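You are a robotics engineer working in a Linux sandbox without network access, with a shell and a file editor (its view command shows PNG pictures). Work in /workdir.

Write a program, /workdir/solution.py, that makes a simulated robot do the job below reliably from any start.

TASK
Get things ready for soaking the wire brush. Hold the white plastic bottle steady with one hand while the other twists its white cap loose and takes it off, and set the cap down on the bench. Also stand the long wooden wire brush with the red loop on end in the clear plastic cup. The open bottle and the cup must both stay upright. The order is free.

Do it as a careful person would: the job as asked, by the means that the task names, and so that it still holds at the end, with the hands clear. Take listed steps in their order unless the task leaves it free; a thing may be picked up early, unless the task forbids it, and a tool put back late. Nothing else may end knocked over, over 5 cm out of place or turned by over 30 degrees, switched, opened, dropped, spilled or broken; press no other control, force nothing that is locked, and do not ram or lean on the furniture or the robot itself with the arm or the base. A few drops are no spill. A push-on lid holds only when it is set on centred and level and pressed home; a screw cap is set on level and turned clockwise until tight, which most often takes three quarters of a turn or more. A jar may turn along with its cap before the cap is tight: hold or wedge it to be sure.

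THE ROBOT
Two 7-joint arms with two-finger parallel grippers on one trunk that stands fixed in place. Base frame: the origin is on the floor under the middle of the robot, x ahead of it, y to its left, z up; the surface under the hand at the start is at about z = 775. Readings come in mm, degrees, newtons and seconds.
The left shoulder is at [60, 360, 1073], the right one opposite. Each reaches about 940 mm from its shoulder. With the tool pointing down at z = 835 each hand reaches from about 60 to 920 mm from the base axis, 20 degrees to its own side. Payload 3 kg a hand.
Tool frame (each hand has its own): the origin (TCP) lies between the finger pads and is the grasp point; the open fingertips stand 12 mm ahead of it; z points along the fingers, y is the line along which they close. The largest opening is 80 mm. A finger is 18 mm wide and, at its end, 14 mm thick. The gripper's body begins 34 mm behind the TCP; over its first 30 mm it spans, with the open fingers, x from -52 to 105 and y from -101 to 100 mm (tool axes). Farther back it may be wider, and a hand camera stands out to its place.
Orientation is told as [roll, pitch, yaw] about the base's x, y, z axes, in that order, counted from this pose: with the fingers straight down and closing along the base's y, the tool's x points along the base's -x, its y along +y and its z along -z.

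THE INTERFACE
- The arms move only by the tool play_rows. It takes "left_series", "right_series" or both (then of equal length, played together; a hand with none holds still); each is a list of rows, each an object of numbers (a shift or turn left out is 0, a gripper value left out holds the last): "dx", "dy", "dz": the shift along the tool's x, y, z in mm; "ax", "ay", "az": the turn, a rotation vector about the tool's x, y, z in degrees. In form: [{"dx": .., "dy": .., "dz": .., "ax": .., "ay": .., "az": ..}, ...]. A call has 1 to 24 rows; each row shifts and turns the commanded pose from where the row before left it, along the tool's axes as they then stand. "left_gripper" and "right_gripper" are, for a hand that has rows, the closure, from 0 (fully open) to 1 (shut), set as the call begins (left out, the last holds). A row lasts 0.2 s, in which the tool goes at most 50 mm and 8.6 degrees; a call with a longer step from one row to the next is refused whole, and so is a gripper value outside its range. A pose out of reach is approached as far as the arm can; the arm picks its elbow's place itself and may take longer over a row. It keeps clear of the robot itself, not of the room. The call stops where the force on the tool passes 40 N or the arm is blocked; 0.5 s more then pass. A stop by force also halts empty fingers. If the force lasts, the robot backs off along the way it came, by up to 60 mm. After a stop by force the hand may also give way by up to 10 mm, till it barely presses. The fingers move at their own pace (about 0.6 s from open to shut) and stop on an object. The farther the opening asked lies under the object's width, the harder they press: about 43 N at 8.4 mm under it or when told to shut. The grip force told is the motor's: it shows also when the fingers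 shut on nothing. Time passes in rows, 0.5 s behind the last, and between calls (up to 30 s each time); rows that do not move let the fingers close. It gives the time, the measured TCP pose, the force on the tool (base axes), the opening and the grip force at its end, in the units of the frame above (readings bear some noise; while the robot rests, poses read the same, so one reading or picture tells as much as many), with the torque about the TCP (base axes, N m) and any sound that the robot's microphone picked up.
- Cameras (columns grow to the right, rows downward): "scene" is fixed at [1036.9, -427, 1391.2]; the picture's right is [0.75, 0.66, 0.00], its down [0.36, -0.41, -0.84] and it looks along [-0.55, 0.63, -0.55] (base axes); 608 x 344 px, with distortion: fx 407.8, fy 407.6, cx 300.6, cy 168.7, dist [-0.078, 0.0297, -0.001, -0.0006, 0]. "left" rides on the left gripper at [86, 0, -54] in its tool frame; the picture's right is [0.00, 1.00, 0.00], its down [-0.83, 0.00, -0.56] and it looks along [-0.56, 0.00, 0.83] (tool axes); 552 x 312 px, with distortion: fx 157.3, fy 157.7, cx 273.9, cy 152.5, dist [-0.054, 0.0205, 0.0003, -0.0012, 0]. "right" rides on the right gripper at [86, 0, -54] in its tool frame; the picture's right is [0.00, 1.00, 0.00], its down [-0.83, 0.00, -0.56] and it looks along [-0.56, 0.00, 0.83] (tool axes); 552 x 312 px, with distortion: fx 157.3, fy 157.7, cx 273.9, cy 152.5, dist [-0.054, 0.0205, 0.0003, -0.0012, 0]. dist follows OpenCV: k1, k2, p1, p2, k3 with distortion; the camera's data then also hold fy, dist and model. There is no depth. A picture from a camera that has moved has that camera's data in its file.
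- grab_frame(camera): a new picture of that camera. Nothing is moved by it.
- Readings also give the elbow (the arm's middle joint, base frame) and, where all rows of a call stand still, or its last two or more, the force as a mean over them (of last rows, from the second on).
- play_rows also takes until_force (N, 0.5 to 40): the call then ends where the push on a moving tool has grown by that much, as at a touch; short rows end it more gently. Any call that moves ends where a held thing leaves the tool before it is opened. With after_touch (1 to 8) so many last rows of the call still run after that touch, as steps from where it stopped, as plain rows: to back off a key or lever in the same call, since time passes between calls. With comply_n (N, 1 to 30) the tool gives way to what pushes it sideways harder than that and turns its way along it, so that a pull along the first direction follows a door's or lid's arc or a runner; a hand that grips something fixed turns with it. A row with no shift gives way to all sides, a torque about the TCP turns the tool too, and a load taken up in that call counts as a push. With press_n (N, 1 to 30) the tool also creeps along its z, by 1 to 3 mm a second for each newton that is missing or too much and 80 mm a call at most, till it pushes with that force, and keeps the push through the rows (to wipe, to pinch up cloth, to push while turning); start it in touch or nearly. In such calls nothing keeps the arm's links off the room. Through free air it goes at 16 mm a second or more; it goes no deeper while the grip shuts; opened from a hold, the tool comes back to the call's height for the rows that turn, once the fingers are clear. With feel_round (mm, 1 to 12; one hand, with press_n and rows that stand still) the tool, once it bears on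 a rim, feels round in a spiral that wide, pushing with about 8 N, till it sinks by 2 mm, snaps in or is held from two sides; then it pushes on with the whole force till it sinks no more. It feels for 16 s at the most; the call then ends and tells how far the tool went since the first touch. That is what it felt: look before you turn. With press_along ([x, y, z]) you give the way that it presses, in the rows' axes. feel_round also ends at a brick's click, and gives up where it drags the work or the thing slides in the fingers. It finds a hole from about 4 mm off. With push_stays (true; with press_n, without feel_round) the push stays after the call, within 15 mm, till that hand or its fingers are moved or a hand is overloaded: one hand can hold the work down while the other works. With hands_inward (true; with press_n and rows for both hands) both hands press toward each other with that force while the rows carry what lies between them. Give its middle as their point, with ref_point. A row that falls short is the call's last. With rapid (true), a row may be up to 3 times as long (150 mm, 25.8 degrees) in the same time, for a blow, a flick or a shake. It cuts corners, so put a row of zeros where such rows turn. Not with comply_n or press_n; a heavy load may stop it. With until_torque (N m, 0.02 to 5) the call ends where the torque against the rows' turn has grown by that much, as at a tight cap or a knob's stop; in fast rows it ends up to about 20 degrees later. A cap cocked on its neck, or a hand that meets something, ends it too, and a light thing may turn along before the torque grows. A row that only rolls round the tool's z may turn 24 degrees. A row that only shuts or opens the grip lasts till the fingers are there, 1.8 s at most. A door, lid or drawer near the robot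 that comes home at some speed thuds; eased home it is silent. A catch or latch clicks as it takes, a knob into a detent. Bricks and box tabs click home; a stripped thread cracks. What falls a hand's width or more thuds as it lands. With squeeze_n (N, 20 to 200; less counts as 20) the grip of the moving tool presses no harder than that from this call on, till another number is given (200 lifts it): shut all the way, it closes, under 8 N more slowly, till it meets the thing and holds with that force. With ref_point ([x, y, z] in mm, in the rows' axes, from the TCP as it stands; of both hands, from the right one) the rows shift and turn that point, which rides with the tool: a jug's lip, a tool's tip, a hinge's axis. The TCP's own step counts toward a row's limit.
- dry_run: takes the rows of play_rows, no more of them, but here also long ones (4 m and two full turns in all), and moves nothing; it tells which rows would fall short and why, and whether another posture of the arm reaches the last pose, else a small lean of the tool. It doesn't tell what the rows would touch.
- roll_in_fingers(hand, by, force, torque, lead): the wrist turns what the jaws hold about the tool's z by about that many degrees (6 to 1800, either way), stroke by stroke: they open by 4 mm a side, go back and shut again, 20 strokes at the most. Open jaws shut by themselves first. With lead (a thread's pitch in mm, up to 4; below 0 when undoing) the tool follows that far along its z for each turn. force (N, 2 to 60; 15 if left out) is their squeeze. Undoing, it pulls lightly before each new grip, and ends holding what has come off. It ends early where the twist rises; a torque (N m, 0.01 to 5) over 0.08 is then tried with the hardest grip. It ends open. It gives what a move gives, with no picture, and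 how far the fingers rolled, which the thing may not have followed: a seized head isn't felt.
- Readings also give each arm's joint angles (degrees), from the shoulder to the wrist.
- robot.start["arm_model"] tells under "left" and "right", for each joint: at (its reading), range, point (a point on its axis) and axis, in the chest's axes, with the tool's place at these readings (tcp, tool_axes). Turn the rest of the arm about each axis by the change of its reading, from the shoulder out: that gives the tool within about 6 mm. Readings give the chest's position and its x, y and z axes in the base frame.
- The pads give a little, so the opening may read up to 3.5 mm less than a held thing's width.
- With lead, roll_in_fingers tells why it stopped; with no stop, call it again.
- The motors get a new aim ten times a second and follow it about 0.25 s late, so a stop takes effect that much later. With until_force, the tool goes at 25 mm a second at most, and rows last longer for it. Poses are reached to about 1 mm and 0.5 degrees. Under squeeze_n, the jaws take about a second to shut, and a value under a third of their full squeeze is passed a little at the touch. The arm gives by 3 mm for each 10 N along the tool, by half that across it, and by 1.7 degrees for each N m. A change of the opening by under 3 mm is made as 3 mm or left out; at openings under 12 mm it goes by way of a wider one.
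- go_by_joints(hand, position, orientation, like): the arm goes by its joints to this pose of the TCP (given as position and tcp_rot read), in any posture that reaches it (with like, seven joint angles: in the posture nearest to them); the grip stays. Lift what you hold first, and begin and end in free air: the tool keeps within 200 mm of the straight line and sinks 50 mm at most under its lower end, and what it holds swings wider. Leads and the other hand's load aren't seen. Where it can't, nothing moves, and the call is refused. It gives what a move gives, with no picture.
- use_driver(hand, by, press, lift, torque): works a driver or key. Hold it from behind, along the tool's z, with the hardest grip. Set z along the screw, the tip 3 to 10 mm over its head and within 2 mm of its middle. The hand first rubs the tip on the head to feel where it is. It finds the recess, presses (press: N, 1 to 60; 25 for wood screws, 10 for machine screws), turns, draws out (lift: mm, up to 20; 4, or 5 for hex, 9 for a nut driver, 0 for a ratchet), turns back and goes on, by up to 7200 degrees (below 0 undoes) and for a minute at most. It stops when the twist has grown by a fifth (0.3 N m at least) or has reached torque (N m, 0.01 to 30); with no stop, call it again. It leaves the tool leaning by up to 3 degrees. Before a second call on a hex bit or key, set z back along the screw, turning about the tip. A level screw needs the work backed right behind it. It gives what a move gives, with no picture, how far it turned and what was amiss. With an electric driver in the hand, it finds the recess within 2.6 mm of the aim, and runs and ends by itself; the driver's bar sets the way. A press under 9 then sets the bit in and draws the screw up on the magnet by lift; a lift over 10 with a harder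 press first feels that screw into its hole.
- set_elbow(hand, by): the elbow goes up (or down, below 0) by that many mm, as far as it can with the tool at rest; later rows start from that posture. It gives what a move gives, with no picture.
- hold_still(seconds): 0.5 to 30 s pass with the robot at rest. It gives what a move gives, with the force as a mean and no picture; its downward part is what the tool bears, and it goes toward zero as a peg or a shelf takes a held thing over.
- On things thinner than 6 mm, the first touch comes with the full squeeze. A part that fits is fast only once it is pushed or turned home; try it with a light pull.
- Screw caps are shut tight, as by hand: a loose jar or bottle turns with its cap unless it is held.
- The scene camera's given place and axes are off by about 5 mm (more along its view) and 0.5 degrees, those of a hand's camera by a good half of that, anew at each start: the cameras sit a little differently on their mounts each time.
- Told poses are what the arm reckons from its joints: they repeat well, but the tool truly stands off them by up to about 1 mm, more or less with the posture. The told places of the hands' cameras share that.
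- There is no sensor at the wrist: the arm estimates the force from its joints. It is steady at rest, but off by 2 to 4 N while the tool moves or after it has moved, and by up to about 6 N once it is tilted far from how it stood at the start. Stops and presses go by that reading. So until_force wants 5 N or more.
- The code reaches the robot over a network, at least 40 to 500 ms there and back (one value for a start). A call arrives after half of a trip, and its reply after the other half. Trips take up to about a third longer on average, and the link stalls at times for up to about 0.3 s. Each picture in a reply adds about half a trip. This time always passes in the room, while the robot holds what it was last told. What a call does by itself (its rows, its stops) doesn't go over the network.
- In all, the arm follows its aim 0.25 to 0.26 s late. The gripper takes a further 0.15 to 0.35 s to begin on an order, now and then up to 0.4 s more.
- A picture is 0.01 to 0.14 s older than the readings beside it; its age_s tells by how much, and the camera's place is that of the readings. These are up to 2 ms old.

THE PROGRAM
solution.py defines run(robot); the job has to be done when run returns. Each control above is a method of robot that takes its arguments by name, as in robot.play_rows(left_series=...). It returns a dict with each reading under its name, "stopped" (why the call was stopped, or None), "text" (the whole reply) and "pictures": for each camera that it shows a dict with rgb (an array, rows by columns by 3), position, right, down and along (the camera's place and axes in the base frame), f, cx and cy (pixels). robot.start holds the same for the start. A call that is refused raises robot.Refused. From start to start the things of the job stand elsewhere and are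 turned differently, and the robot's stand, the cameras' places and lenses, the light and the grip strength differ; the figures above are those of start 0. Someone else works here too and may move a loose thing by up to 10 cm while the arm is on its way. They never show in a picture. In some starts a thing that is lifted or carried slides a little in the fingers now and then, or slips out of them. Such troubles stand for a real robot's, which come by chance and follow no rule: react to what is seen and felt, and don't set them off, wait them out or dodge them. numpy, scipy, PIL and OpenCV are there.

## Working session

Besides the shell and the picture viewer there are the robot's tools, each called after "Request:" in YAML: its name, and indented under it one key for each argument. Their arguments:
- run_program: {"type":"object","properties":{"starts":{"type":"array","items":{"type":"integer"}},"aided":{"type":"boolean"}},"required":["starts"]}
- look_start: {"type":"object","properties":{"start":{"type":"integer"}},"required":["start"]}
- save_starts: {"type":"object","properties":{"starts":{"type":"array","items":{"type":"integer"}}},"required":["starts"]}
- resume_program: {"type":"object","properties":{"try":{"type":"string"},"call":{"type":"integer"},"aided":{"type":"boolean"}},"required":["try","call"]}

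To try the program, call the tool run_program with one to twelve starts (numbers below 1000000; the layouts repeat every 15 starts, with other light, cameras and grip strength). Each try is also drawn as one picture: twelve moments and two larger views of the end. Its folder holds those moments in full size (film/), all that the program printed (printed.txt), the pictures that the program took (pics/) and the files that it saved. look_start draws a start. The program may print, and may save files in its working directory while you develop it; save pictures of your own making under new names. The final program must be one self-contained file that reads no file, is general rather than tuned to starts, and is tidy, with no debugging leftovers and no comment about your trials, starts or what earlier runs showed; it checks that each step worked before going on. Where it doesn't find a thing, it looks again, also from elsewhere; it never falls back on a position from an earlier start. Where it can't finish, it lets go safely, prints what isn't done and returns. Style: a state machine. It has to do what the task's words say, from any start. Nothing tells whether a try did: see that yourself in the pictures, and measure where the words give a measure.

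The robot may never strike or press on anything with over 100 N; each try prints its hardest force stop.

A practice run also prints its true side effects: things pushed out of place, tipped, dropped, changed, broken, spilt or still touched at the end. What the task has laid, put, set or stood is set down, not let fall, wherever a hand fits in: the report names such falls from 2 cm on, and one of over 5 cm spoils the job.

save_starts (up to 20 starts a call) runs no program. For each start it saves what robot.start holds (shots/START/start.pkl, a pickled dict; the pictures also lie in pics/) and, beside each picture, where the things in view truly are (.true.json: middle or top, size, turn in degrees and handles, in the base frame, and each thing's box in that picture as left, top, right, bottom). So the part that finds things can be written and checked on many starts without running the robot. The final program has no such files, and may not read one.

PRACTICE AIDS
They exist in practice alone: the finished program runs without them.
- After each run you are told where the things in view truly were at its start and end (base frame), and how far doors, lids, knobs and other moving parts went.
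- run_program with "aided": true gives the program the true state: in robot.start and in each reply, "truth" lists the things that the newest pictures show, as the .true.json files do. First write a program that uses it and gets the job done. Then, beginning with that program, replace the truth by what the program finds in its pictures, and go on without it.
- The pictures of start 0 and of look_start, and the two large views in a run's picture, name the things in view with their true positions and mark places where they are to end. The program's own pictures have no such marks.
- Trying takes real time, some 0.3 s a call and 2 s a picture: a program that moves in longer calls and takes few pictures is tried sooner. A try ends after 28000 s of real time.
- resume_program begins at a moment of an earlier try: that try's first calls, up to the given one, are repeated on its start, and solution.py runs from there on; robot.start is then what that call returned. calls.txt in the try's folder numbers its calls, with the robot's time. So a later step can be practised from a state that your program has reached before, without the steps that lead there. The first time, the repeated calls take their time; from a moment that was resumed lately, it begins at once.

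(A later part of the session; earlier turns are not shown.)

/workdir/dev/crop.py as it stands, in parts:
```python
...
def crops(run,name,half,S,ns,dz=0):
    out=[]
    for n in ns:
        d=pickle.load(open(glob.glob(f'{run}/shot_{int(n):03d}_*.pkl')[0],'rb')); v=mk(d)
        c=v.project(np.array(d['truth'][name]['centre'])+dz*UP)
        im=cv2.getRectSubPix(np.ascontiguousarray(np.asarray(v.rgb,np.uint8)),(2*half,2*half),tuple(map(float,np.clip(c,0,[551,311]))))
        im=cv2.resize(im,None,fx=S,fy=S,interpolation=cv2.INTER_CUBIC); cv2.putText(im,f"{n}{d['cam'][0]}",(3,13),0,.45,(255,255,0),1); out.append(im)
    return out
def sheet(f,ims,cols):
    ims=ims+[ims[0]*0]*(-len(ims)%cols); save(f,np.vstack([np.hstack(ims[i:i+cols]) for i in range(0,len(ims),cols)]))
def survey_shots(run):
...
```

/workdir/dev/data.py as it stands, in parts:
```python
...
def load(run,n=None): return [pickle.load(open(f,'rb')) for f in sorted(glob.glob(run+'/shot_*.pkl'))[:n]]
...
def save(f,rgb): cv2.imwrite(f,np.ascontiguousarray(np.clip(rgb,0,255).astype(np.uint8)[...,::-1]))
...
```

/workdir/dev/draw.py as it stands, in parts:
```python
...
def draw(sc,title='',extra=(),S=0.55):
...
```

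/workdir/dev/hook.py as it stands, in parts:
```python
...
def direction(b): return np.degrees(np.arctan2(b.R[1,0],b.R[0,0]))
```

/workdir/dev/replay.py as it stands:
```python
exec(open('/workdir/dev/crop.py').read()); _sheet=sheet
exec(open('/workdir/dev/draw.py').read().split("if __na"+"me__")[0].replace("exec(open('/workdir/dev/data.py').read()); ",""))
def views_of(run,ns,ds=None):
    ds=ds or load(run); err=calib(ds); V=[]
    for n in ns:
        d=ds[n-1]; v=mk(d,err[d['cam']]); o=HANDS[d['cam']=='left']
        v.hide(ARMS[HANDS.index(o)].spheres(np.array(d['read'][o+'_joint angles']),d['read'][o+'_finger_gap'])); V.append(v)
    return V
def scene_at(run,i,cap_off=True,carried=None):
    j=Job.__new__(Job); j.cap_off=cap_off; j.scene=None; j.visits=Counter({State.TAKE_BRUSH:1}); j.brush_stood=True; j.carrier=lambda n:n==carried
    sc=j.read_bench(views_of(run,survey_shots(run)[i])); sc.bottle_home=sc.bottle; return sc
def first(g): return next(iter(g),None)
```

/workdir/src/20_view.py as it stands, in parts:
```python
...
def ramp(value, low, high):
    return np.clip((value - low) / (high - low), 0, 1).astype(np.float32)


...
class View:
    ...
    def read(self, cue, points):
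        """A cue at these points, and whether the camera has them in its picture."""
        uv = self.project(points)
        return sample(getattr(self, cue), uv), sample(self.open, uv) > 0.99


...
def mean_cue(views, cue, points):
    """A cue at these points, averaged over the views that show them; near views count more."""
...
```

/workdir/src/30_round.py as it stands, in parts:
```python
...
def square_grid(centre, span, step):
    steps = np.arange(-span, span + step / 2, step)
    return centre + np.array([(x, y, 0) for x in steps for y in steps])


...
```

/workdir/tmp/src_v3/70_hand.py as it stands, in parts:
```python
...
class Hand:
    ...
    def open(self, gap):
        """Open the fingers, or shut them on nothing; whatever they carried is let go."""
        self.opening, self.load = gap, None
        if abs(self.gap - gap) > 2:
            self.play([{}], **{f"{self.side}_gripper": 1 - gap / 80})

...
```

```bash
cd /workdir && grep -v "play_rows\|round \|shot" runs/038_start121/log.txt | tail -60 | cut -c1-260; ls runs/038_start121 | grep -v shot; cat dev/crop.py
```

```text
    fit_brush [564.   60.5 875.8] score 0.03 centre [553.3  58.7 877.5] truth [848.0, 25.0, 786.0] turn [-10.3  -3.4   1.3] tipshift [-2.5 -2.  -2.6]
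   cpu 5.3
scene [378.  -45.5 775. ] [538.2  32.  775. ] [363.  60. 775.] (array([850.7,  26.2, 775. ]), -6) None
truth [377.0, -45.0, 854.0] [538.0, 32.0, 830.0] [362.0, 60.0, 783.0] [848.0, 25.0, 786.0]
== choose
   cpu 3.3
== take_brush
   route left merit 31 [] [array([ 782.1,   28.7, 1100. ]), array([782.1,  28.7, 975.7]), array([782.1,  28.7, 790.7])] yaw -6 q [ 37.2  59.5 -15.2  77.4   9.1  24.1  18.1]
   332s go_by_joints left [ 782.3   29.4 1100.2] F=[-0.1  1.4 -1.1] gap=42.0   
    fit_brush [850.3  26.7 775. ] score 0.77 centre [850.3  26.7 786. ] truth [848.0, 25.0, 786.0] turn [0.  0.  1.1] tipshift [-0.1  2.4  0. ]
    fit_brush [850.8  26.5 775. ] score 0.57 centre [850.8  26.5 786. ] truth [848.0, 25.0, 786.0] turn [0.  0.  0.5] tipshift [0.6 0.8 0. ]
    fit_brush [854.   28.5 775. ] score 0.37 centre [854.   28.5 786. ] truth [848.0, 25.0, 786.0] turn [0.  0.  1.7] tipshift [3.6 5.  0. ]
   q [ 37.2  59.6 -15.3  77.1   7.4  24.7  21.1] brush with its loop (array([-71.5,  -3.6,  15.8]), 'flip', 1)
!! the left hand was stopped in row 9 (left hand): the held thing left the tool; the commanded pose is now the measured one
   cpu 1.7
== back_off
   cpu 0.0
== choose
   cpu 0.3
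== stand_brush
   route left merit 47 [array([ 692.1,   29.3, 1039.3]), array([ 586.8,   28.5, 1095.4]), array([ 511.6,   27.8, 1122.4])] [array([ 511.6,   27.8, 1122.4]), array([ 511.6,   27.8, 1122.4]), array([ 511.6,   27.8, 1082.4]), array([511.6,  27.8, 952.4]), array([
!! the left fingers are 0 mm apart, so they don't hold the brush
   cpu 0.6
== back_off
   cpu 0.0
== clear_hands
   406s go_by_joints left [ 399.9  479.8 1179.9] F=[0.  2.3 0.3] gap=42.1   
   cpu 0.0
== survey
   421s go_by_joints left [ 399.7  480.2 1180.2] F=[-0.1  0.4 -1.5] gap=80.0   
   433s go_by_joints right [ 399.  -479.9 1180.1] F=[-1.9  2.7 -1.2] gap=80.0   
    fit_brush [912.6 419.9 775. ] score 0.08 centre [912.6 419.9 786. ] truth [852.0, 7.0, 782.0] turn [ 0.   0.  -2.2] tipshift [-9.2 -1.2  0. ]
    fit_brush [758.9  56.  775. ] score 0.07 centre [758.9  56.  786. ] truth [852.0, 7.0, 782.0] turn [ 0.   0.  -2.4] tipshift [6.7 3.2 0. ]
    fit_brush [942.2 307.9 775. ] score 0.06 centre [942.2 307.9 786. ] truth [852.0, 7.0, 782.0] turn [ 0.   0.  -2.2] tipshift [4.4 0.3 0. ]
    fit_brush [543.9  54.9 884.7] score 0.02 centre [553.9  58.9 882.2] truth [852.0, 7.0, 782.0] turn [-3.9  3.7  1. ] tipshift [ 0.2 -1.3  6.1]
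    fit_brush [564.9  65.4 879.7] score 0.02 centre [554.7  61.6 881.4] truth [852.0, 7.0, 782.0] turn [ 9.3 -1.7 -3.8] tipshift [ 0.9 10.3  0.4]
    fit_brush [541.9  50.8 886.9] score 0.02 centre [548.2  59.3 884. ] truth [852.0, 7.0, 782.0] turn [25.6  6.7  3.8] tipshift [-10.1 -14.4   7. ]
   455s go_by_joints left [ 399.3  480.2 1180.2] F=[-1.2  0.6 -2. ] gap=80.0   
   471s go_by_joints right [ 399.7 -480.1 1180. ] F=[ 0.1  0.5 -0.6] gap=80.0   
    fit_brush [941.1 311.7 775. ] score 0.07 centre [941.1 311.7 786. ] truth [852.0, 7.0, 782.0] turn [0.  0.  5.8] tipshift [-10.9  -4.7   0. ]
    fit_brush [934.3 319.9 775. ] score 0.08 centre [934.3 319.9 786. ] truth [852.0, 7.0, 782.0] turn [ 0.   0.  -6.5] tipshift [-12.5  -0.8   0. ]
    fit_brush [937.8 309.3 775. ] score 0.07 centre [937.8 309.3 786. ] truth [852.0, 7.0, 782.0] turn [ 0.   0.  -4.3] tipshift [ 6.2 -3.2  0. ]
    fit_brush [544.2  55.7 884.2] score 0.01 centre [554.2  59.7 881.8] truth [852.0, 7.0, 782.0] turn [-3.6  3.5  1.4] tipshift [0.5 0.  5.4]
    fit_brush [564.3  65.5 879.9] score 0.01 centre [554.1  61.7 881.6] truth [852.0, 7.0, 782.0] turn [ 9.3 -2.  -4.1] tipshift [-0.6 10.4  0.7]
    fit_brush [542.7  51.1 886.7] score 0.01 centre [549.1  59.6 883.8] truth [852.0, 7.0, 782.0] turn [26.7  6.3  3.2] tipshift [ -8.4 -14.2   6.7]
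   494s go_by_joints left [ 399.7  480.2 1179.9] F=[-0.2  1.7  0.2] gap=80.0   
   505s go_by_joints right [ 400.3 -480.3 1179.7] F=[-0.1  0.6 -2.2] gap=80.0   
    fit_brush [758.8  56.7 775. ] score 0.06 centre [758.8  56.7 786. ] truth [852.0, 7.0, 782.0] turn [ 0.   0.  -3.5] tipshift [8.2 5.3 0. ]
    fit_brush [834.3 -34.9 775. ] score 0.05 centre [834.3 -34.9 786. ] truth [852.0, 7.0, 782.0] turn [ 0.   0.  -0.5] tipshift [ 0.8 -1.8  0. ]
    fit_brush [941.1 311.7 775. ] score 0.04 centre [941.1 311.7 786. ] truth [852.0, 7.0, 782.0] turn [0.  0.  5.9] tipshift [-11.   -4.7   0. ]
    fit_brush [537.1  56.1 886.7] score 0.01 centre [546.1  61.7 883.9] truth [852.0, 7.0, 782.0] turn [16.9  5.4  4.6] tipshift [-15.3  -0.8   6.8]
    fit_brush [558.4  65.9 879. ] score 0.01 centre [551.5  57.6 881.1] truth [852.0, 7.0, 782.0] turn [9.6 2.1 0. ] tipshift [4.7 7.2 0. ]
    fit_brush [532.3  53.6 887.7] score 0.01 centre [537.8  62.9 885.6] truth [852.0, 7.0, 782.0] turn [30.4  1.8  5.4] tipshift [-14.6  -4.6   6.2]
   cpu 33.7
scene [377.8 -45.2 775. ] [538.5  31.8 775. ] [363.   60.5 775. ] None None
truth [377.0, -45.0, 854.0] [538.0, 32.0, 830.0] [362.0, 60.0, 783.0] [852.0, 7.0, 782.0]
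== choose
   cpu 0.0
== finish
   cpu 0.0
calls.txt
film
film.png
log.txt
pics
printed.txt
solution.py
# crop.py out run name half scale cols n... : crops round a true thing
exec(open('/workdir/dev/data.py').read())
def crops(run,name,half,S,ns,dz=0):
    out=[]
    for n in ns:
        d=pickle.load(open(glob.glob(f'{run}/shot_{int(n):03d}_*.pkl')[0],'rb')); v=mk(d)
        c=v.project(np.array(d['truth'][name]['centre'])+dz*UP)
        im=cv2.getRectSubPix(np.ascontiguousarray(np.asarray(v.rgb,np.uint8)),(2*half,2*half),tuple(map(float,np.clip(c,0,[551,311]))))
        im=cv2.resize(im,None,fx=S,fy=S,interpolation=cv2.INTER_CUBIC); cv2.putText(im,f"{n}{d['cam'][0]}",(3,13),0,.45,(255,255,0),1); out.append(im)
    return out
def sheet(f,ims,cols):
    ims=ims+[ims[0]*0]*(-len(ims)%cols); save(f,np.vstack([np.hstack(ims[i:i+cols]) for i in range(0,len(ims),cols)]))
def survey_shots(run):
    S=[];last=None
    for i,d in enumerate(load(run)):
        if d['state']=='survey':
            if last!='survey': S.append([])
            S[-1].append(i+1)
        last=d['state']
    return S
```

```bash
cd /workdir && grep -v "play_rows\|round \|shot" runs/038_start129/log.txt | tail -40 | cut -c1-260; ls runs/038_start129/shot* | tail -1;  ls runs/038_start121/shot* | tail -1
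```

```text
   route right merit 48 [array([ 658.2,    1.6, 1032.8]), array([ 585.4,   45.1, 1091.4]), array([ 512.5,   88.7, 1119.9])] [array([ 512.5,   88.7, 1119.9]), array([ 512.5,   88.7, 1119.9]), array([ 512.5,   88.7, 1079.9]), array([512.5,  88.7, 949.9]), array(
!! the right hand was stopped in row 4 (right hand): the held thing left the tool; the commanded pose is now the measured one
   cpu 0.0
== back_off
   cpu 0.0
== clear_hands
   552s go_by_joints right [ 399.4 -480.3 1180.4] F=[-0.4 -0.9  0.2] gap=42.1   
   cpu 0.0
== survey
   564s go_by_joints left [ 399.9  480.7 1179.8] F=[-2.9  0.   1.8] gap=79.9   
   580s go_by_joints right [ 399.3 -480.2 1179.9] F=[-2.  -1.1  0. ] gap=79.9   
    fit_brush [739.9  28.8 775. ] score 0.11 centre [739.9  28.8 786. ] truth [784.0, 46.0, 782.0] turn [ 0.   0.  -3.1] tipshift [-7.4 -1.5  0. ]
    fit_brush [758.2 146.8 775. ] score 0.10 centre [758.2 146.8 786. ] truth [784.0, 46.0, 782.0] turn [0.  0.  1.8] tipshift [-7.3  3.4  0. ]
    fit_brush [995.2 249.2 775. ] score 0.08 centre [995.2 249.2 786. ] truth [784.0, 46.0, 782.0] turn [0.  0.  3.5] tipshift [-6.6 -0.1  0. ]
    fit_brush [548.   89.  881.4] score 0.04 centre [555.3  96.9 879.2] truth [784.0, 46.0, 782.0] turn [22.7 -2.7  7.1] tipshift [-15.1  12.9   1.3]
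    fit_brush [553.4  89.  881.9] score 0.04 centre [556.2  99.  878.5] truth [784.0, 46.0, 782.0] turn [25.2  6.6 -5.5] tipshift [ 18.2 -17.8   4.5]
    fit_brush [542.8  91.6 881.5] score 0.05 centre [551.3  97.6 877.8] truth [784.0, 46.0, 782.0] turn [23.5 -1.7 -8.8] tipshift [12.8 -6.   9.6]
   600s go_by_joints left [ 400.1  480.  1179.8] F=[1.  0.  1.9] gap=79.9   
   613s go_by_joints right [ 400.1 -479.7 1180. ] F=[-0.6 -0.9 -0.2] gap=79.9   
    fit_brush [978.3 371.3 775. ] score 0.09 centre [978.3 371.3 786. ] truth [784.0, 46.0, 782.0] turn [ 0.   0.  -2.9] tipshift [-0.3  5.6  0. ]
    fit_brush [738.7  30.4 775. ] score 0.10 centre [738.7  30.4 786. ] truth [784.0, 46.0, 782.0] turn [ 0.   0.  -3.1] tipshift [-8.6  0.2  0. ]
    fit_brush [994.8 251.5 775. ] score 0.07 centre [994.8 251.5 786. ] truth [784.0, 46.0, 782.0] turn [0.  0.  5.3] tipshift [-10.2  -1.6   0. ]
    fit_brush [548.8  96.3 877.2] score 0.02 centre [542.7 105.3 875.5] truth [784.0, 46.0, 782.0] turn [ 6.9 -1.4  1.3] tipshift [-5.7  3.1 -0.9]
    fit_brush [526.4 118.9 864.1] score 0.03 centre [529.7 109.8 869.2] truth [784.0, 46.0, 782.0] turn [51.  -2.9 -1.1] tipshift [-5.1 16.1 -4.5]
    fit_brush [561.6  98.4 876.2] score 0.02 centre [551.   96.4 878.3] truth [784.0, 46.0, 782.0] turn [-12.2   0.5   2.7] tipshift [ 4.2 -5.1  1.4]
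   634s go_by_joints left [ 399.8  480.2 1179.8] F=[-0.8  0.7  1.3] gap=79.9   
   646s go_by_joints right [ 399.5 -480.1 1180.2] F=[-1.  -0.6 -0.9] gap=79.9   
    fit_brush [739.6  30.2 775. ] score 0.09 centre [739.6  30.2 786. ] truth [784.0, 46.0, 782.0] turn [ 0.   0.  -2.7] tipshift [-7.  -0.2  0. ]
    fit_brush [758.9 146.9 775. ] score 0.09 centre [758.9 146.9 786. ] truth [784.0, 46.0, 782.0] turn [0.  0.  1.3] tipshift [-5.7  3.5  0. ]
    fit_brush [765.3  83.1 775. ] score 0.06 centre [765.3  83.1 786. ] truth [784.0, 46.0, 782.0] turn [ 0.   0.  -5.5] tipshift [11.3 -1.9  0. ]
    fit_brush [552.6  91.2 878.8] score 0.02 centre [548.  100.7 875.8] truth [784.0, 46.0, 782.0] turn [16.   1.3 -2.3] tipshift [ 8.5 -1.7  2.1]
    fit_brush [558.5  84.2 876. ] score 0.02 centre [568.2  79.6 873.7] truth [784.0, 46.0, 782.0] turn [-16.1   0.6   3. ] tipshift [ 5.1  4.2 -4.6]
    fit_brush [560.4  99.  876.3] score 0.02 centre [549.8  97.2 878.4] truth [784.0, 46.0, 782.0] turn [-10.7   0.2   1.4] tipshift [ 2.5 -2.4  1. ]
   cpu 29.1
scene [410.8  80.8 775. ] [537.   72.8 775. ] [440.5 -59.5 775. ] None None
truth [410.0, 81.0, 854.0] [536.0, 73.0, 830.0] [440.0, -59.0, 783.0] [784.0, 46.0, 782.0]
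== choose
   cpu 0.0
== finish
   cpu 0.0
runs/038_start129/shot_149_right.pkl
runs/038_start121/shot_106_right.pkl
```

```bash
cd /workdir && cat > tmp/c1.py <<'E'
exec(open('/workdir/dev/replay.py').read())
ims=[]
for run in ('runs/038_start121','runs/038_start129'):
    S=survey_shots(run); print(S)
    ims+=crops(run,'brass brush',60,3,S[-1][:6])
    ims+=crops(run,'brass brush',60,3,S[0][1:3]+S[0][4:6])
    d=load(run)[-1]; print(d['truth']['brass brush'])
sheet('tmp/o.png',ims,5)
E
OMP_NUM_THREADS=1 python tmp/c1.py; cat dev/data.py
```

```text
[[5, 6, 7, 8, 9, 10], [43, 44, 45, 46, 47, 48], [63, 64, 65, 66, 67, 68], [89, 90, 91, 92, 93, 94, 95, 96, 97, 98, 99, 100, 101, 102, 103, 104, 105, 106]]
{'name': 'brass brush', 'centre': [852.0, 7.0, 782.0], 'size': [41.0, 208.0, 22.0], 'yaw': 85.0, 'tilt': 168, 'foot_top_z': [765.0, 799.0]}
[[5, 6, 7, 8, 9, 10], [45, 46, 47, 48, 49, 50], [65, 66, 67, 68, 69, 70], [87, 88, 89, 90, 91, 92], [109, 110, 111, 112, 113, 114], [132, 133, 134, 135, 136, 137, 138, 139, 140, 141, 142, 143, 144, 145, 146, 147, 148, 149]]
{'name': 'brass brush', 'centre': [784.0, 46.0, 782.0], 'size': [41.0, 208.0, 22.0], 'yaw': 35.0, 'tilt': 168, 'foot_top_z': [766.0, 799.0]}
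import glob,pickle,json,sys,time,re
import numpy as np
DBG={}
def held_at(g): return inverse(g).p[0]
for f in sorted(glob.glob('/workdir/src/[1-8]*.py')): exec(compile(open(f).read().replace('take.merit))\n','take.merit)); DBG[id(found[-1].poses)] = pushed\n').replace('least + 5)):\n                    yield route','least + 5)):\n                    DBG[id(route.poses)] = dragged; yield route'),f,'exec'))
HANDS=('left','right')
np.set_printoptions(suppress=True,precision=1,linewidth=170)
def tool_of(r,h): return Pose(np.array(r[h+'_position'],float),Rotation.from_euler('xyz',r[h+'_tcp_rot'],degrees=True).as_matrix()@DOWN)
def mk(d,err=np.zeros(3)):
    h=d['cam']
    v=View(d['pic'],tool_of(d['read'],h),d['read'][h+'_finger_gap'],err)
    v.cam=h; v.truth=d['truth']; v.rgb=d['pic']['rgb']; v.d=d
    return v
def load(run,n=None): return [pickle.load(open(f,'rb')) for f in sorted(glob.glob(run+'/shot_*.pkl'))[:n]]
def calib(ds,n=2):
    return {h:find_mount_error([mk(d) for d in [d for d in ds if d['cam']==h and d['read'][h+'_finger_gap']>70][:n]]) for h in HANDS}
def run_views(run,n=None):
    ds=load(run,n); err=calib(ds)
    return [mk(d,err[d['cam']]) for d in ds],err
def save(f,rgb): cv2.imwrite(f,np.ascontiguousarray(np.clip(rgb,0,255).astype(np.uint8)[...,::-1]))
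def brush_truth(t):
    t=t['brass brush']; return Pose(at_height(t['centre'],BENCH),turn('z',t['yaw']+90))
def direction(b): return np.degrees(np.arctan2(b.R[1,0],b.R[0,0]))Traceback (most recent call last):
    return bound(*args, **kwds)
    return um.clip(a, min, max, out=out, **kwargs)
           ~~~~~~~^^^^^^^^^^^^^^^^^^^^^^^^^^^^^^^^
numpy._core._exceptions._UFuncNoLoopError: ufunc 'clip' did not contain a loop with signature matching types (dtype('<U1'), dtype('int64'), dtype('int64')) -> None

During handling of the above exception, another exception occurred:

Traceback (most recent call last):
  File "/workdir/tmp/c1.py", line 8, in <module>
    sheet('tmp/o.png',ims,5)
    ~~~~~^^^^^^^^^^^^^^^^^^^
  File "<string>", line 21, in sheet
  File "<string>", line 20, in save
numpy._core._exceptions._UFuncNoLoopError: ufunc 'clip' did not contain a loop with signature matching types (dtype('<U1'), dtype('int64'), dtype('int64')) -> None
```

View /workdir/tmp/o.png

```text
The path /workdir/tmp/o.png does not exist. Please provide a valid path.
```

```bash
cd /workdir && sed -i 's/^sheet(/_sheet(/' tmp/c1.py && OMP_NUM_THREADS=1 python tmp/c1.py >/dev/null; cat dev/draw.py | head -60
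```

```text
# draw.py out kind i... : top views of saved cases
exec(open('/workdir/dev/data.py').read()); exec(open('/workdir/dev/layouts.py').read())
def load_case(kind,i):
    d=pickle.load(open(f'/workdir/tmp/mc/{kind}_{i}.pkl','rb')); d['brush']=Pose(*d['brush']); return Scene(ideal_scene(i%15).room,**d)
def draw(sc,title='',extra=(),S=0.55):
    im=np.full((int(760*S),int(700*S),3),255,np.uint8)
    px=lambda p:(int((350-p[1])*S),int((1080-p[0])*S))
    yy,xx=np.mgrid[:im.shape[0],:im.shape[1]]; pts=np.stack([1080-yy/S,350-xx/S,0*xx+775],-1)
    h=sc.room.top(pts); b=sc.room._look_up(sc.room.bench.astype(float),pts)>.5
    im[b]=(235,215,180); im[h>780]=np.clip(200-(h[h>780]-775),0,255)[:,None]
    for f,r,c in((sc.bottle,38,(0,0,255)),(sc.cup,39,(0,160,160)),(sc.cap,17,(200,0,200))):
        if f is not None: cv2.circle(im,px(f),int(r*S),c,2)
    for br,col in [(sc.brush,(120,60,0))]+[(e,(0,150,0)) for e in extra]:
        if br is None: continue
        cv2.line(im,px(place(br,[-104,0,0])),px(place(br,[104,0,0])),col,4); cv2.line(im,px(place(br,[45,-14,0])),px(place(br,[95,-14,0])),(200,170,0),5)
        cv2.circle(im,px(place(br,[-75,-6,0])),6,(255,0,0),2)
    for x in range(400,1001,100): cv2.putText(im,str(x),(0,px((x,0))[1]),0,.35,(0,0,0))
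    for y in range(-300,301,100): cv2.putText(im,str(y),(px((0,y))[0]-10,im.shape[0]-3),0,.35,(0,0,0))
    cv2.putText(im,title,(40,14),0,.5,(0,0,0)); return im
def sheet(ims,out,cols=4):
    ims=list(ims); ims+= [ims[0]*0]*(-len(ims)%cols); save(out,np.vstack([np.hstack(ims[i:i+cols]) for i in range(0,len(ims),cols)]))
if __name__=='__main__':
    sheet([draw(load_case(sys.argv[2],int(i)),f'{i} L{int(i)%15}') for i in sys.argv[3:]],sys.argv[1])
```

View /workdir/tmp/o.png

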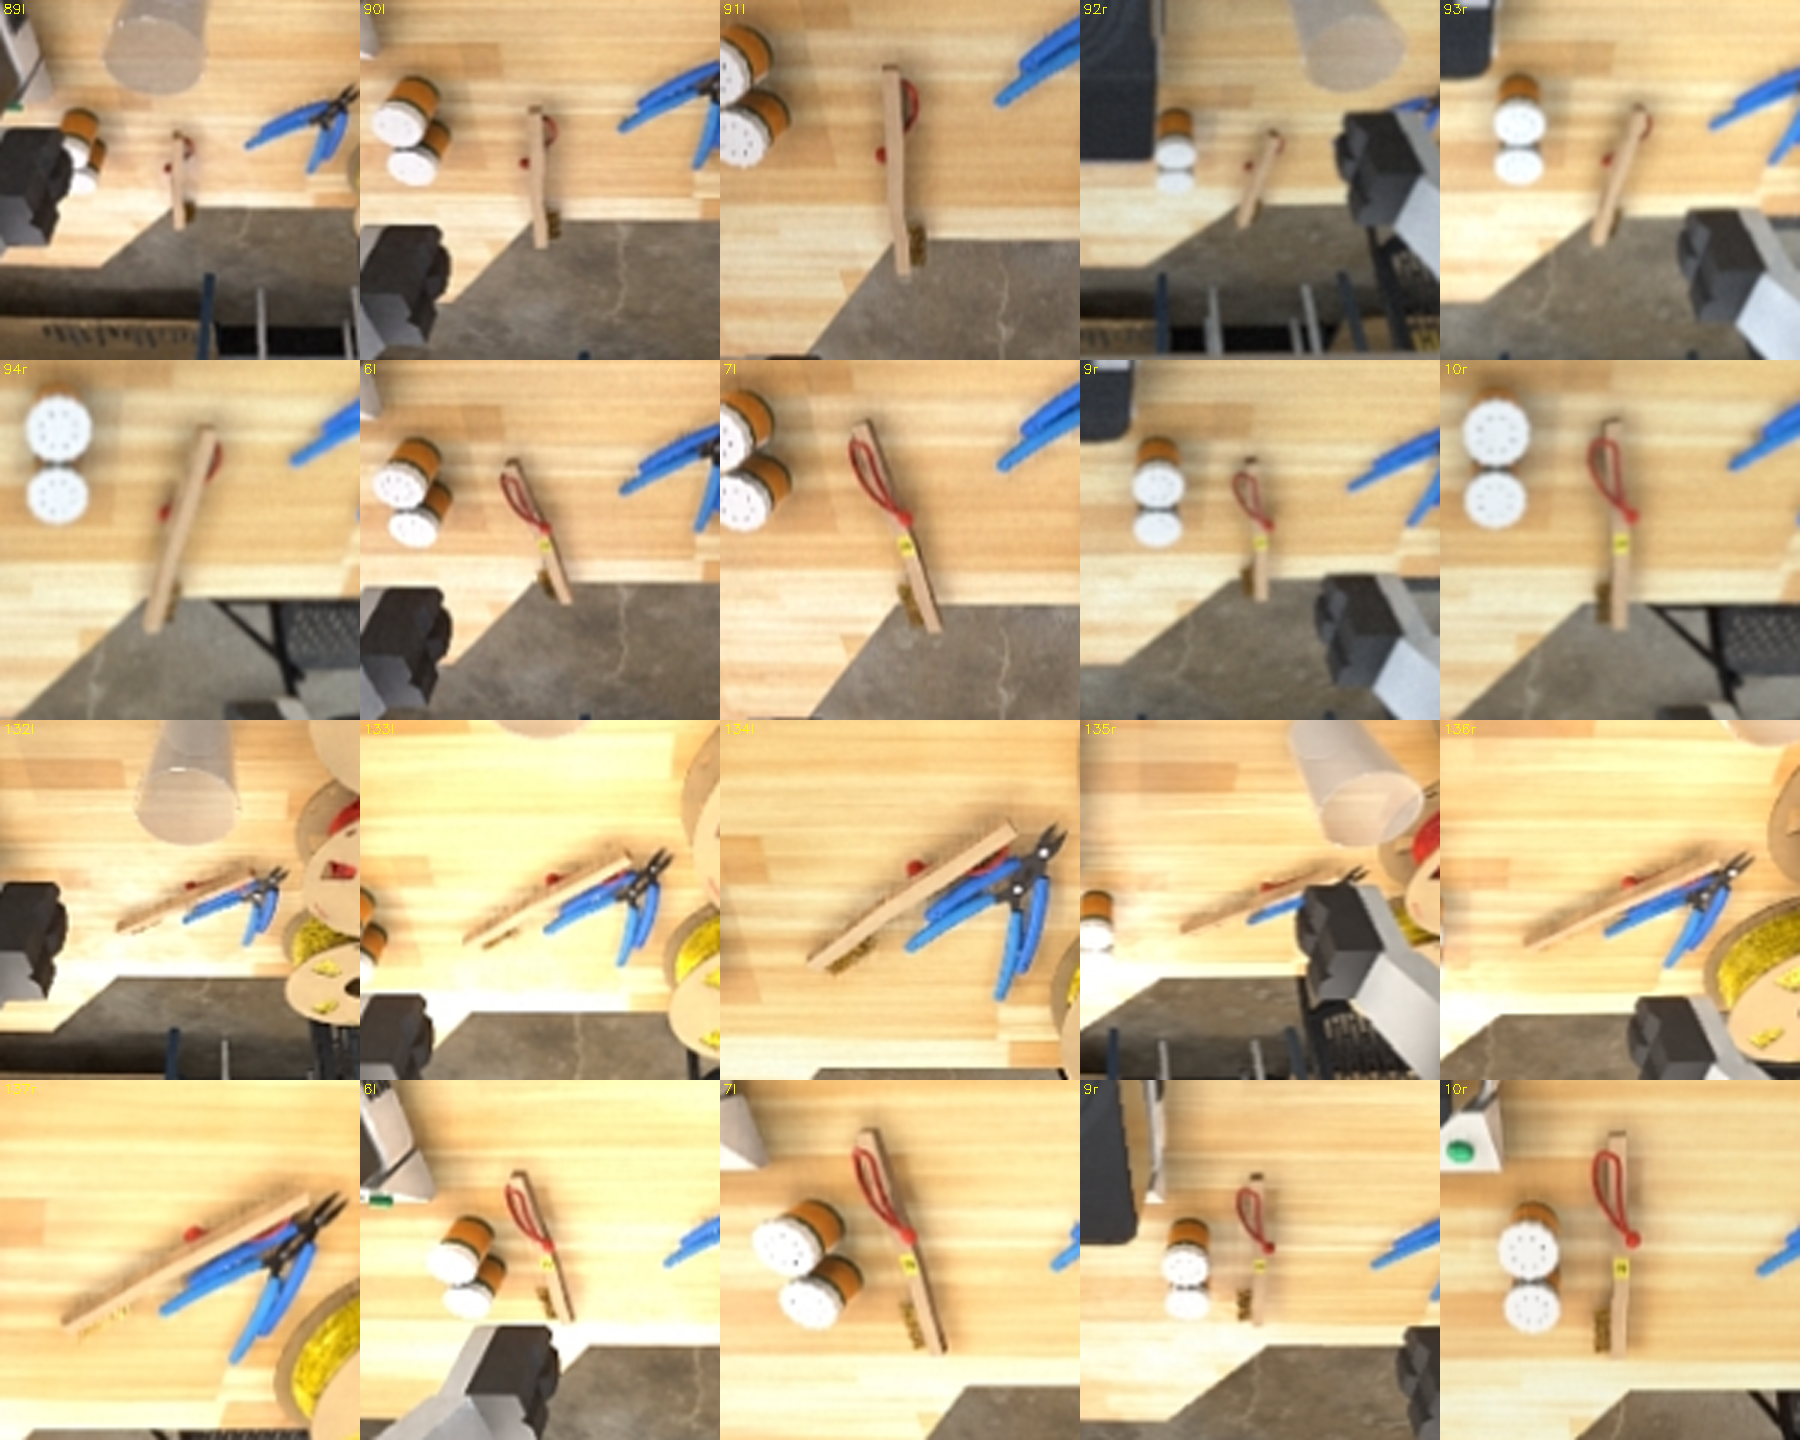

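```bash
cd /workdir && cat > tmp/c2.py <<'E'
exec(open('/workdir/dev/replay.py').read())
rows=[]
for run,si in (('runs/038_start121',-1),('runs/038_start129',-1),('runs/038_start132',0),('runs/038_start133',0)):
    S=survey_shots(run); V=views_of(run,S[si][:6])
    c=np.array(V[-1].truth['brass brush']['centre'],float); c[2]=786
    g=square_grid(c,150,1.0); n=int(round(np.sqrt(len(g))))
    for v in V:
        r,gg,b=v.log_rgb.transpose(2,0,1)
        v.tint=3*(gg-0.55*r-0.45*b); v.R,v.G,v.B=[np.ascontiguousarray(np.exp(x)-12) for x in (r,gg,b)]
        v.yel=gg-b; v.ros=r-gg
    m=lambda k:mean_cue(V,k,g).reshape(n,n)[::-1,::-1]
    gr=lambda a,lo,hi:np.repeat((255*ramp(a,lo,hi))[...,None],3,2)
    rows.append(np.hstack([np.dstack([m('R'),m('G'),m('B')]),gr(m('tint'),-0.2,0.5),gr(m('warmth'),0.3,2),gr(m('shade'),-1,0.3),gr(m('red'),0,0.6),gr(m('yellow'),0,0.6)]))
save('tmp/o.png',np.vstack(rows))
E
OMP_NUM_THREADS=1 python tmp/c2.py
```

```text
(no output)
```

View /workdir/tmp/o.png

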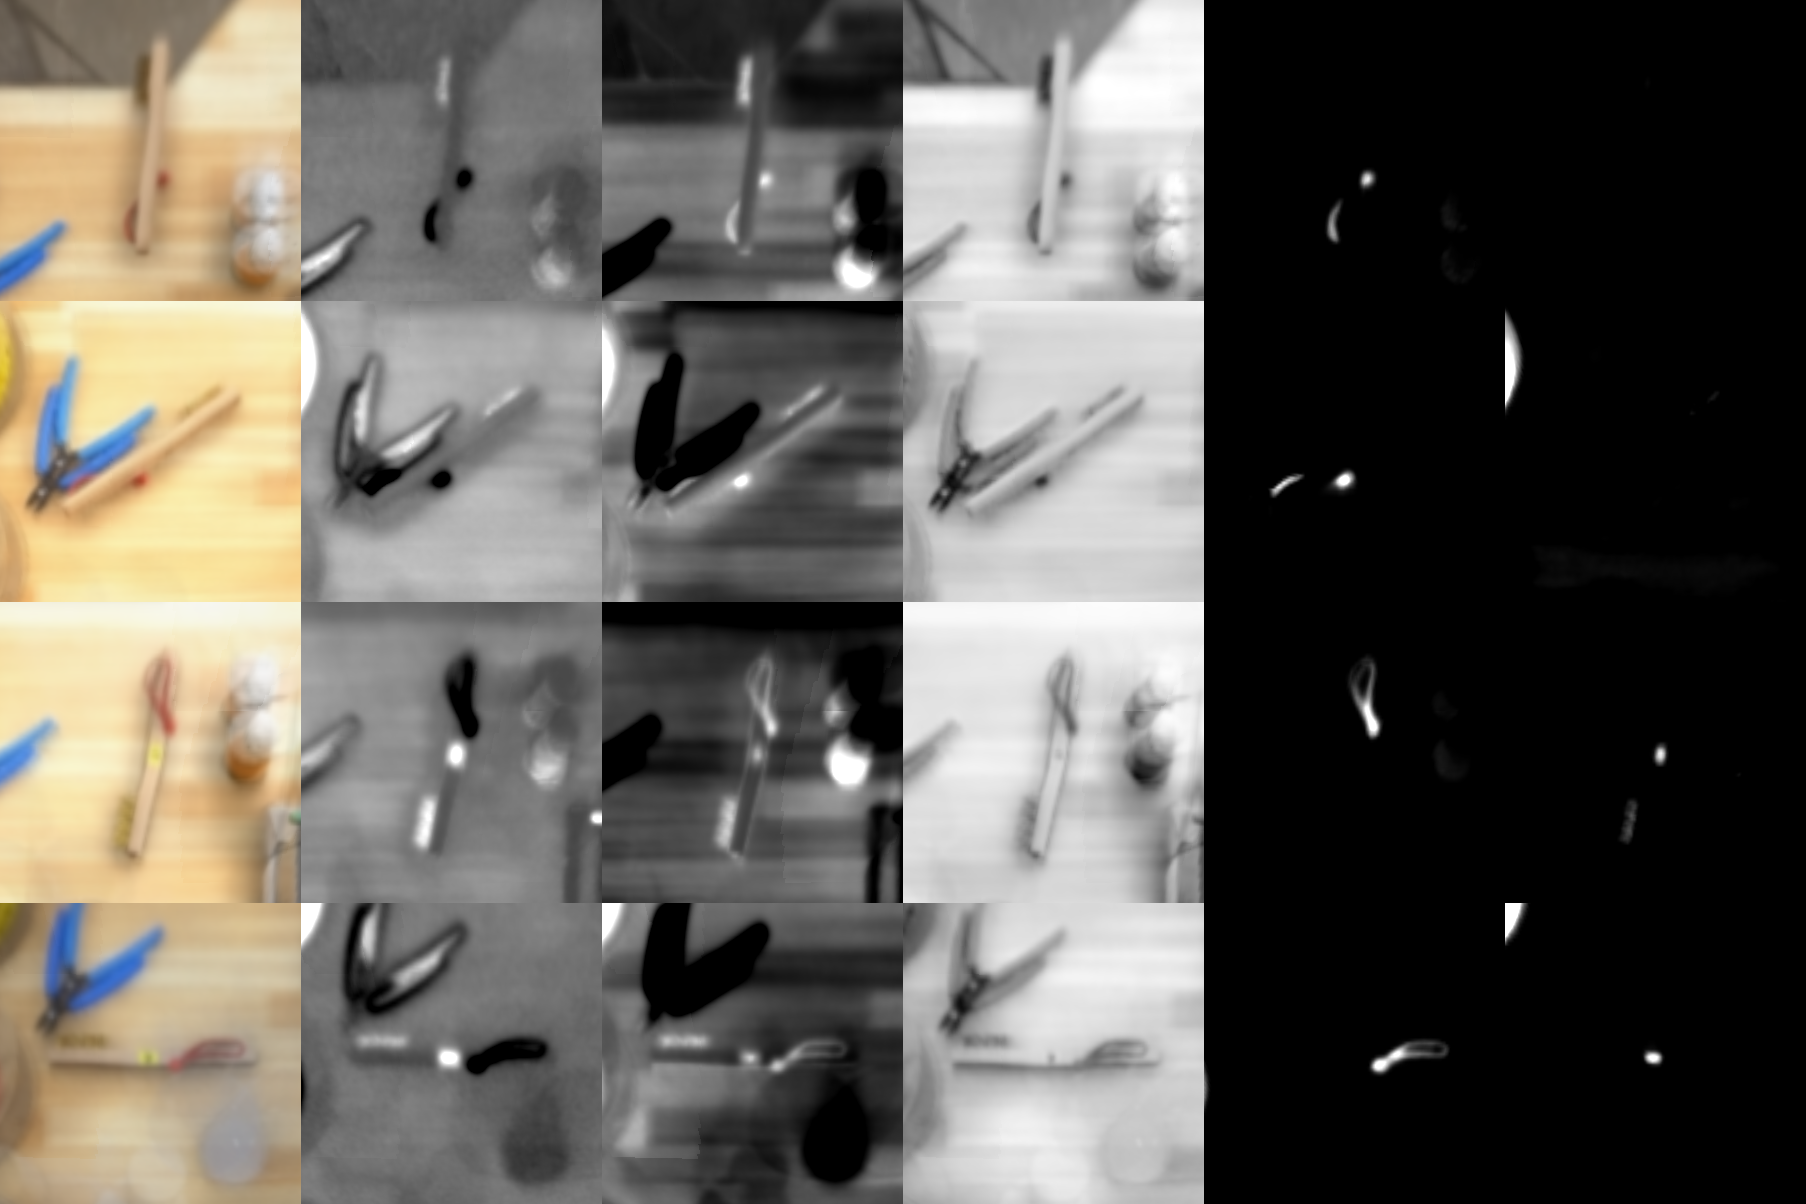

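```bash
cd /workdir && cat > tmp/c3.py <<'E'
exec(open('/workdir/dev/replay.py').read())
ims=[]
for run in ('runs/038_start123','runs/038_start125'):
    S=survey_shots(run); print(S)
    for i in (0,-1):
        sc=scene_at(run,i,cap_off=i<0); print(sc.bottle,sc.cup,sc.cap,sc.brush and (sc.brush.p,direction(sc.brush)))
        ims.append(draw(sc,f'{run[-3:]} {i}',S=0.65))
sheet(ims,'tmp/o.png',4)
E
OMP_NUM_THREADS=1 python tmp/c3.py; grep -v "play_rows\|shot" runs/038_start125/log.txt | sed -n 1,110p | cut -c1-230
```

```text
[[5, 6, 7, 8, 9, 10], [45, 46, 47, 48, 49, 50], [65, 66, 67, 68, 69, 70]]
[637.8  74.2 775. ] [704.2 -78.8 775. ] None (array([884.7, -48.2, 775. ]), np.float64(-11.798977086708192))
[638.  75. 775.] [704.2 -78.8 775. ] [520.8  40.5 775. ] (array([939.7, -90.6, 775. ]), np.float64(-12.544748114710314))
[[5, 6, 7, 8, 9, 10], [19, 20, 21, 22, 23, 24], [43, 44, 45, 46, 47, 48], [67, 68, 69, 70, 71, 72], [107, 108, 109, 110, 111, 112], [144, 145, 146, 147, 148, 149]]
[410.5 -99.2 775. ] [427.8  78.8 775. ] None (array([810.5, -56.1, 775. ]), np.float64(-17.280138703457645))
[557.8 -97.5 775. ] [427.8  78.5 775. ] [540.2  39.5 775. ] None
== prepare
   2s go_by_joints left [ 399.5  479.9 1179.9] F=[0.1 0.6 0.6] gap=80.1   
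   5s go_by_joints right [ 400.6 -479.2 1180.1] F=[1.4 0.  0.8] gap=80.1   
   cpu 1.4
mount [array([ 3.2,  0.6, -6.5]), array([0.8, 0.5, 1.6])]
== survey
   16s go_by_joints left [ 399.6  480.  1180.1] F=[ 0.2  1.  -0.6] gap=80.1   
   30s go_by_joints right [ 399.9 -480.  1179.9] F=[ 2.6 -0.4  0.5] gap=80.1   
    round bottle [410.5 -99.2] 0.53 
    round cup [427.8  78.8] 0.71 
    fit_brush [810.5 -56.1 775. ] score 0.37 centre [810.5 -56.1 786. ] truth [808.0, -57.0, 786.0] turn [0.  0.  0.7] tipshift [-0.   0.5  0. ]
    fit_brush [698. -20. 775.] score 0.14 centre [698. -20. 786.] truth [808.0, -57.0, 786.0] turn [ 0.   0.  -2.4] tipshift [1.3 6.8 0. ]
    fit_brush [818.5 -50.3 775. ] score 0.10 centre [818.5 -50.3 786. ] truth [808.0, -57.0, 786.0] turn [ 0.   0.  -1.7] tipshift [-1.3  4.9  0. ]
    fit_brush [454.5  67.  883.3] score 0.01 centre [465.   67.6 880. ] truth [808.0, -57.0, 786.0] turn [-12.6   0.9   3. ] tipshift [ 6.1 -0.   4. ]
    fit_brush [457.6  56.6 882.7] score 0.01 centre [458.5  67.6 883.7] truth [808.0, -57.0, 786.0] turn [ 4.2 -1.4 -4.6] tipshift [12.4  1.4  2.5]
    fit_brush [460.   74.9 879.1] score 0.01 centre [455.3  65.  879.8] truth [808.0, -57.0, 786.0] turn [ 5.9 -2.9  3.9] tipshift [ 7.2 -7.5 -2.4]
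   cpu 5.6
scene [410.5 -99.2 775. ] [427.8  78.8 775. ] None (array([810.5, -56.1, 775. ]), -17) None
truth [410.0, -97.0, 854.0] [427.0, 80.0, 830.0] [410.0, -97.0, 928.0] [808.0, -57.0, 786.0]
== choose
   cpu 17.5
== move_bottle
   route left merit 48 [] [array([ 410.5,  -99.2, 1100. ]), array([ 410.5,  -99.2, 1003. ]), array([410.5, -99.2, 933. ]), array([555.5, -99.2, 933. ]), array([ 555.5,  -99.2, 1003. ])] yaw -45 q [ 82.2  35.5 -49.4  91.9  28.8  66
   58s go_by_joints left [ 410.3  -99.7 1099.5] F=[-0.1  0.4 -0.3] gap=47.9   
    round bottle [408.8 -98.5] 0.35 [0.42, 0.23]
    round cup [426.8  77.2] 0.50 [0.53, 0.43]
    refine (array([408.8, -98.5, 775. ]), np.float64(0.35198140586868104)) from [410.5 -99.2 775. ] truth [410.0, -97.0, 854.0]
    round bottle [409.1 -98.4] 0.36 [0.43, 0.23]
    round cup [428.  78.] 0.49 [0.48, 0.36]
    round bottle [409.1 -98.6] 0.38 [0.44, 0.23]
    round cup [428.  77.] 0.46 [0.39, 0.34]
    round bottle [409.9 -98.6] 0.41 [0.44, 0.26]
    round cup [427.  77.] 0.32 [0.18, 0.28]
   q [ 99.6  22.5 -48.8 119.7  23.   47.4  -8.4] bottle's top None
   cpu 0.9
== clear_hands
   93s go_by_joints left [ 399.7  480.3 1180. ] F=[ 0.8  1.1 -0.5] gap=47.9   
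   cpu 0.0
== survey
   107s go_by_joints left [ 399.5  480.2 1179.7] F=[ 0.  -0.7 -0.3] gap=80.1   
   117s go_by_joints right [ 399.8 -480.1 1180.2] F=[ 3.3  0.7 -0.2] gap=80.1   
    round bottle [554.8 -99.2] 0.47 
    round cup [427.8  78.8] 0.73 
    fit_brush [810.7 -56.3 775. ] score 0.35 centre [810.7 -56.3 786. ] truth [808.0, -57.0, 786.0] turn [0.  0.  1.1] tipshift [0.3 3.9 0. ]
    fit_brush [698.2 -20.8 775. ] score 0.13 centre [698.2 -20.8 786. ] truth [808.0, -57.0, 786.0] turn [ 0.   0.  -2.1] tipshift [1.4 5.4 0. ]
    fit_brush [818.1 -51.  775. ] score 0.09 centre [818.1 -51.  786. ] truth [808.0, -57.0, 786.0] turn [ 0.   0.  -2.3] tipshift [-1.6  5.1  0. ]
    fit_brush [454.5  66.6 888.5] score 0.02 centre [465.3  66.7 886.3] truth [808.0, -57.0, 786.0] turn [-20.    4.2   6.5] tipshift [ 2.8 11.4  8. ]
    fit_brush [452.3  72.2 880.1] score 0.01 centre [462.2  73.7 875.6] truth [808.0, -57.0, 786.0] turn [-8.1 -0.   5.2] tipshift [6.9 4.8 4.9]
    fit_brush [462.6  75.  879.6] score 0.02 centre [455.2  80.7 885.3] truth [808.0, -57.0, 786.0] turn [-13.9 -12.   -3.5] tipshift [-5.4 27.6 17.6]
   cpu 6.0
scene [554.8 -99.2 775. ] [427.8  78.8 775. ] None (array([810.7, -56.3, 775. ]), -17) None
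truth [555.0, -97.0, 854.0] [427.0, 80.0, 830.0] [555.0, -97.0, 928.0] [808.0, -57.0, 786.0]
== choose
   cpu 0.2
== hold_bottle
   route left merit 48 [] [array([ 584.8,  -16.6, 1100. ]), array([584.8, -16.6, 923. ]), array([567.7, -63.5, 868. ]), array([557.5, -91.7, 868. ])] yaw -110 q [  27.4   41.5    1.1  100.9   83.3   68.8 -139.6]
   126s go_by_joints left [ 584.6  -17.1 1099.4] F=[-0.4 -0.3 -0.1] gap=80.1   
    round bottle [553.8 -96. ] 0.34 [0.14, 0.35]
    round cup [427.2  69. ] 0.24 [0.0, 0.24]
    round bottle [554. -96.] 0.31 [0.11, 0.35]
    round cup [427.   68.8] 0.24 [0.0, 0.24]
    round bottle [554.2 -95.2] 0.32 [0.21, 0.34]
    round cup [426.8  68.2] 0.24 [0.0, 0.24]
    round bottle [554.5 -94. ] 0.34 [0.28, 0.34]
    round cup [427.2  69. ] 0.24 [0.0, 0.24]
    round bottle [554.5 -93.8] 0.36 [0.31, 0.34]
    round cup [427.   68.8] 0.24 [0.0, 0.24]
    refine (array([554.5, -93.8, 775. ]), np.float64(0.3575620657993178)) from [554.8 -99.2 775. ] truth [555.0, -97.0, 854.0]
    round bottle [554.2 -95.2] 0.30 [0.26, 0.3]
    round cup [427.8  69.5] 0.24 [0.0, 0.24]
    round bottle [554.  -97.8] 0.21 [0.22, 0.27]
    round cup [427.2  69. ] 0.25 [0.0, 0.25]
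    round bottle [554.5 -94. ] 0.27 [0.23, 0.23]
    round cup [427.2  69. ] 0.25 [0.0, 0.25]
    round bottle [ 554.2 -108.5] 0.20 [0.24, 0.19]
!! the bottle isn't seen where it was
   cpu 1.5
== back_off
   cpu 0.0
== clear_hands
   158s go_by_joints left [ 399.1  480.1 1180.3] F=[ 0.3 -0.3 -0.2] gap=80.1   
   cpu 0.0
== survey
   172s go_by_joints left [ 399.9  480.3 1179.7] F=[-0.2 -0.7  0.1] gap=80.1   
   184s go_by_joints right [ 399.4 -479.9 1180.4] F=[ 1.4 -0.5  0.9] gap=80.1   
    round bottle [555. -99.] 0.47 
    round cup [428.   78.8] 0.73 
    fit_brush [810.8 -56.  775. ] score 0.37 centre [810.8 -56.  786. ] truth [808.0, -57.0, 786.0] turn [0.  0.  0.9] tipshift [0.3 0.8 0. ]
    fit_brush [698.2 -20.1 775. ] score 0.13 centre [698.2 -20.1 786. ] truth [808.0, -57.0, 786.0] turn [ 0.   0.  -2.3] tipshift [1.5 6.7 0. ]
    fit_brush [818.6 -50.7 775. ] score 0.10 centre [818.6 -50.7 786. ] truth [808.0, -57.0, 786.0] turn [ 0.   0.  -2.5] tipshift [-1.   5.9  0. ]
    fit_brush [453.6  70.7 884.8] score 0.01 centre [464.1  71.7 881.7] truth [808.0, -57.0, 786.0] turn [-14.8   0.6   6.6] tipshift [ 6.  10.3  5.9]
    fit_brush [454.1  60.  881.4] score 0.01 centre [454.8  71.  882.2] truth [808.0, -57.0, 786.0] turn [ 3.5 -0.2 -4.3] tipshift [8.  2.7 0.9]
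    fit_brush [462.2  75.4 880.1] score 0.01 centre [457.6  65.4 880.6] truth [808.0, -57.0, 786.0] turn [ 4.9 -2.   5.6] tipshift [12.7 -6.7 -2. ]
   cpu 5.8
scene [555. -99. 775.] [428.   78.8 775. ] None (array([810.8, -56. , 775. ]), -17) None
truth [555.0, -97.0, 854.0] [427.0, 80.0, 830.0] [555.0, -97.0, 928.0] [808.0, -57.0, 786.0]
== choose
   cpu 0.3
== hold_bottle
   route left merit 46 [] [array([ 577.8,  -14. , 1100. ]), array([577.8, -14. , 923. ]), array([564.8, -62.3, 868. ]), array([557.1, -91.3, 868. ])] yaw -105 q [  53.6   43.8  -29.1  104.5  102.3   80.1 -139.9]
   192s go_by_joints left [ 577.5  -14.2 1100.2] F=[0.  1.7 0.7] gap=80.1   
    round bottle [553.5 -96.8] 0.34 [0.14, 0.35]
    round cup [426.2  71. ] 0.23 [0.0, 0.23]
    round bottle [553.8 -96.2] 0.32 [0.13, 0.34]
    round cup [426.   70.5] 0.23 [0.0, 0.23]
    round bottle [553.8 -96. ] 0.33 [0.24, 0.35]
    round cup [426.2  71. ] 0.23 [0.0, 0.23]
    round bottle [554.2 -94.5] 0.32 [0.28, 0.34]
    round cup [426.2  70.8] 0.23 [0.0, 0.23]
    round bottle [554.2 -94.5] 0.33 [0.28, 0.34]
```

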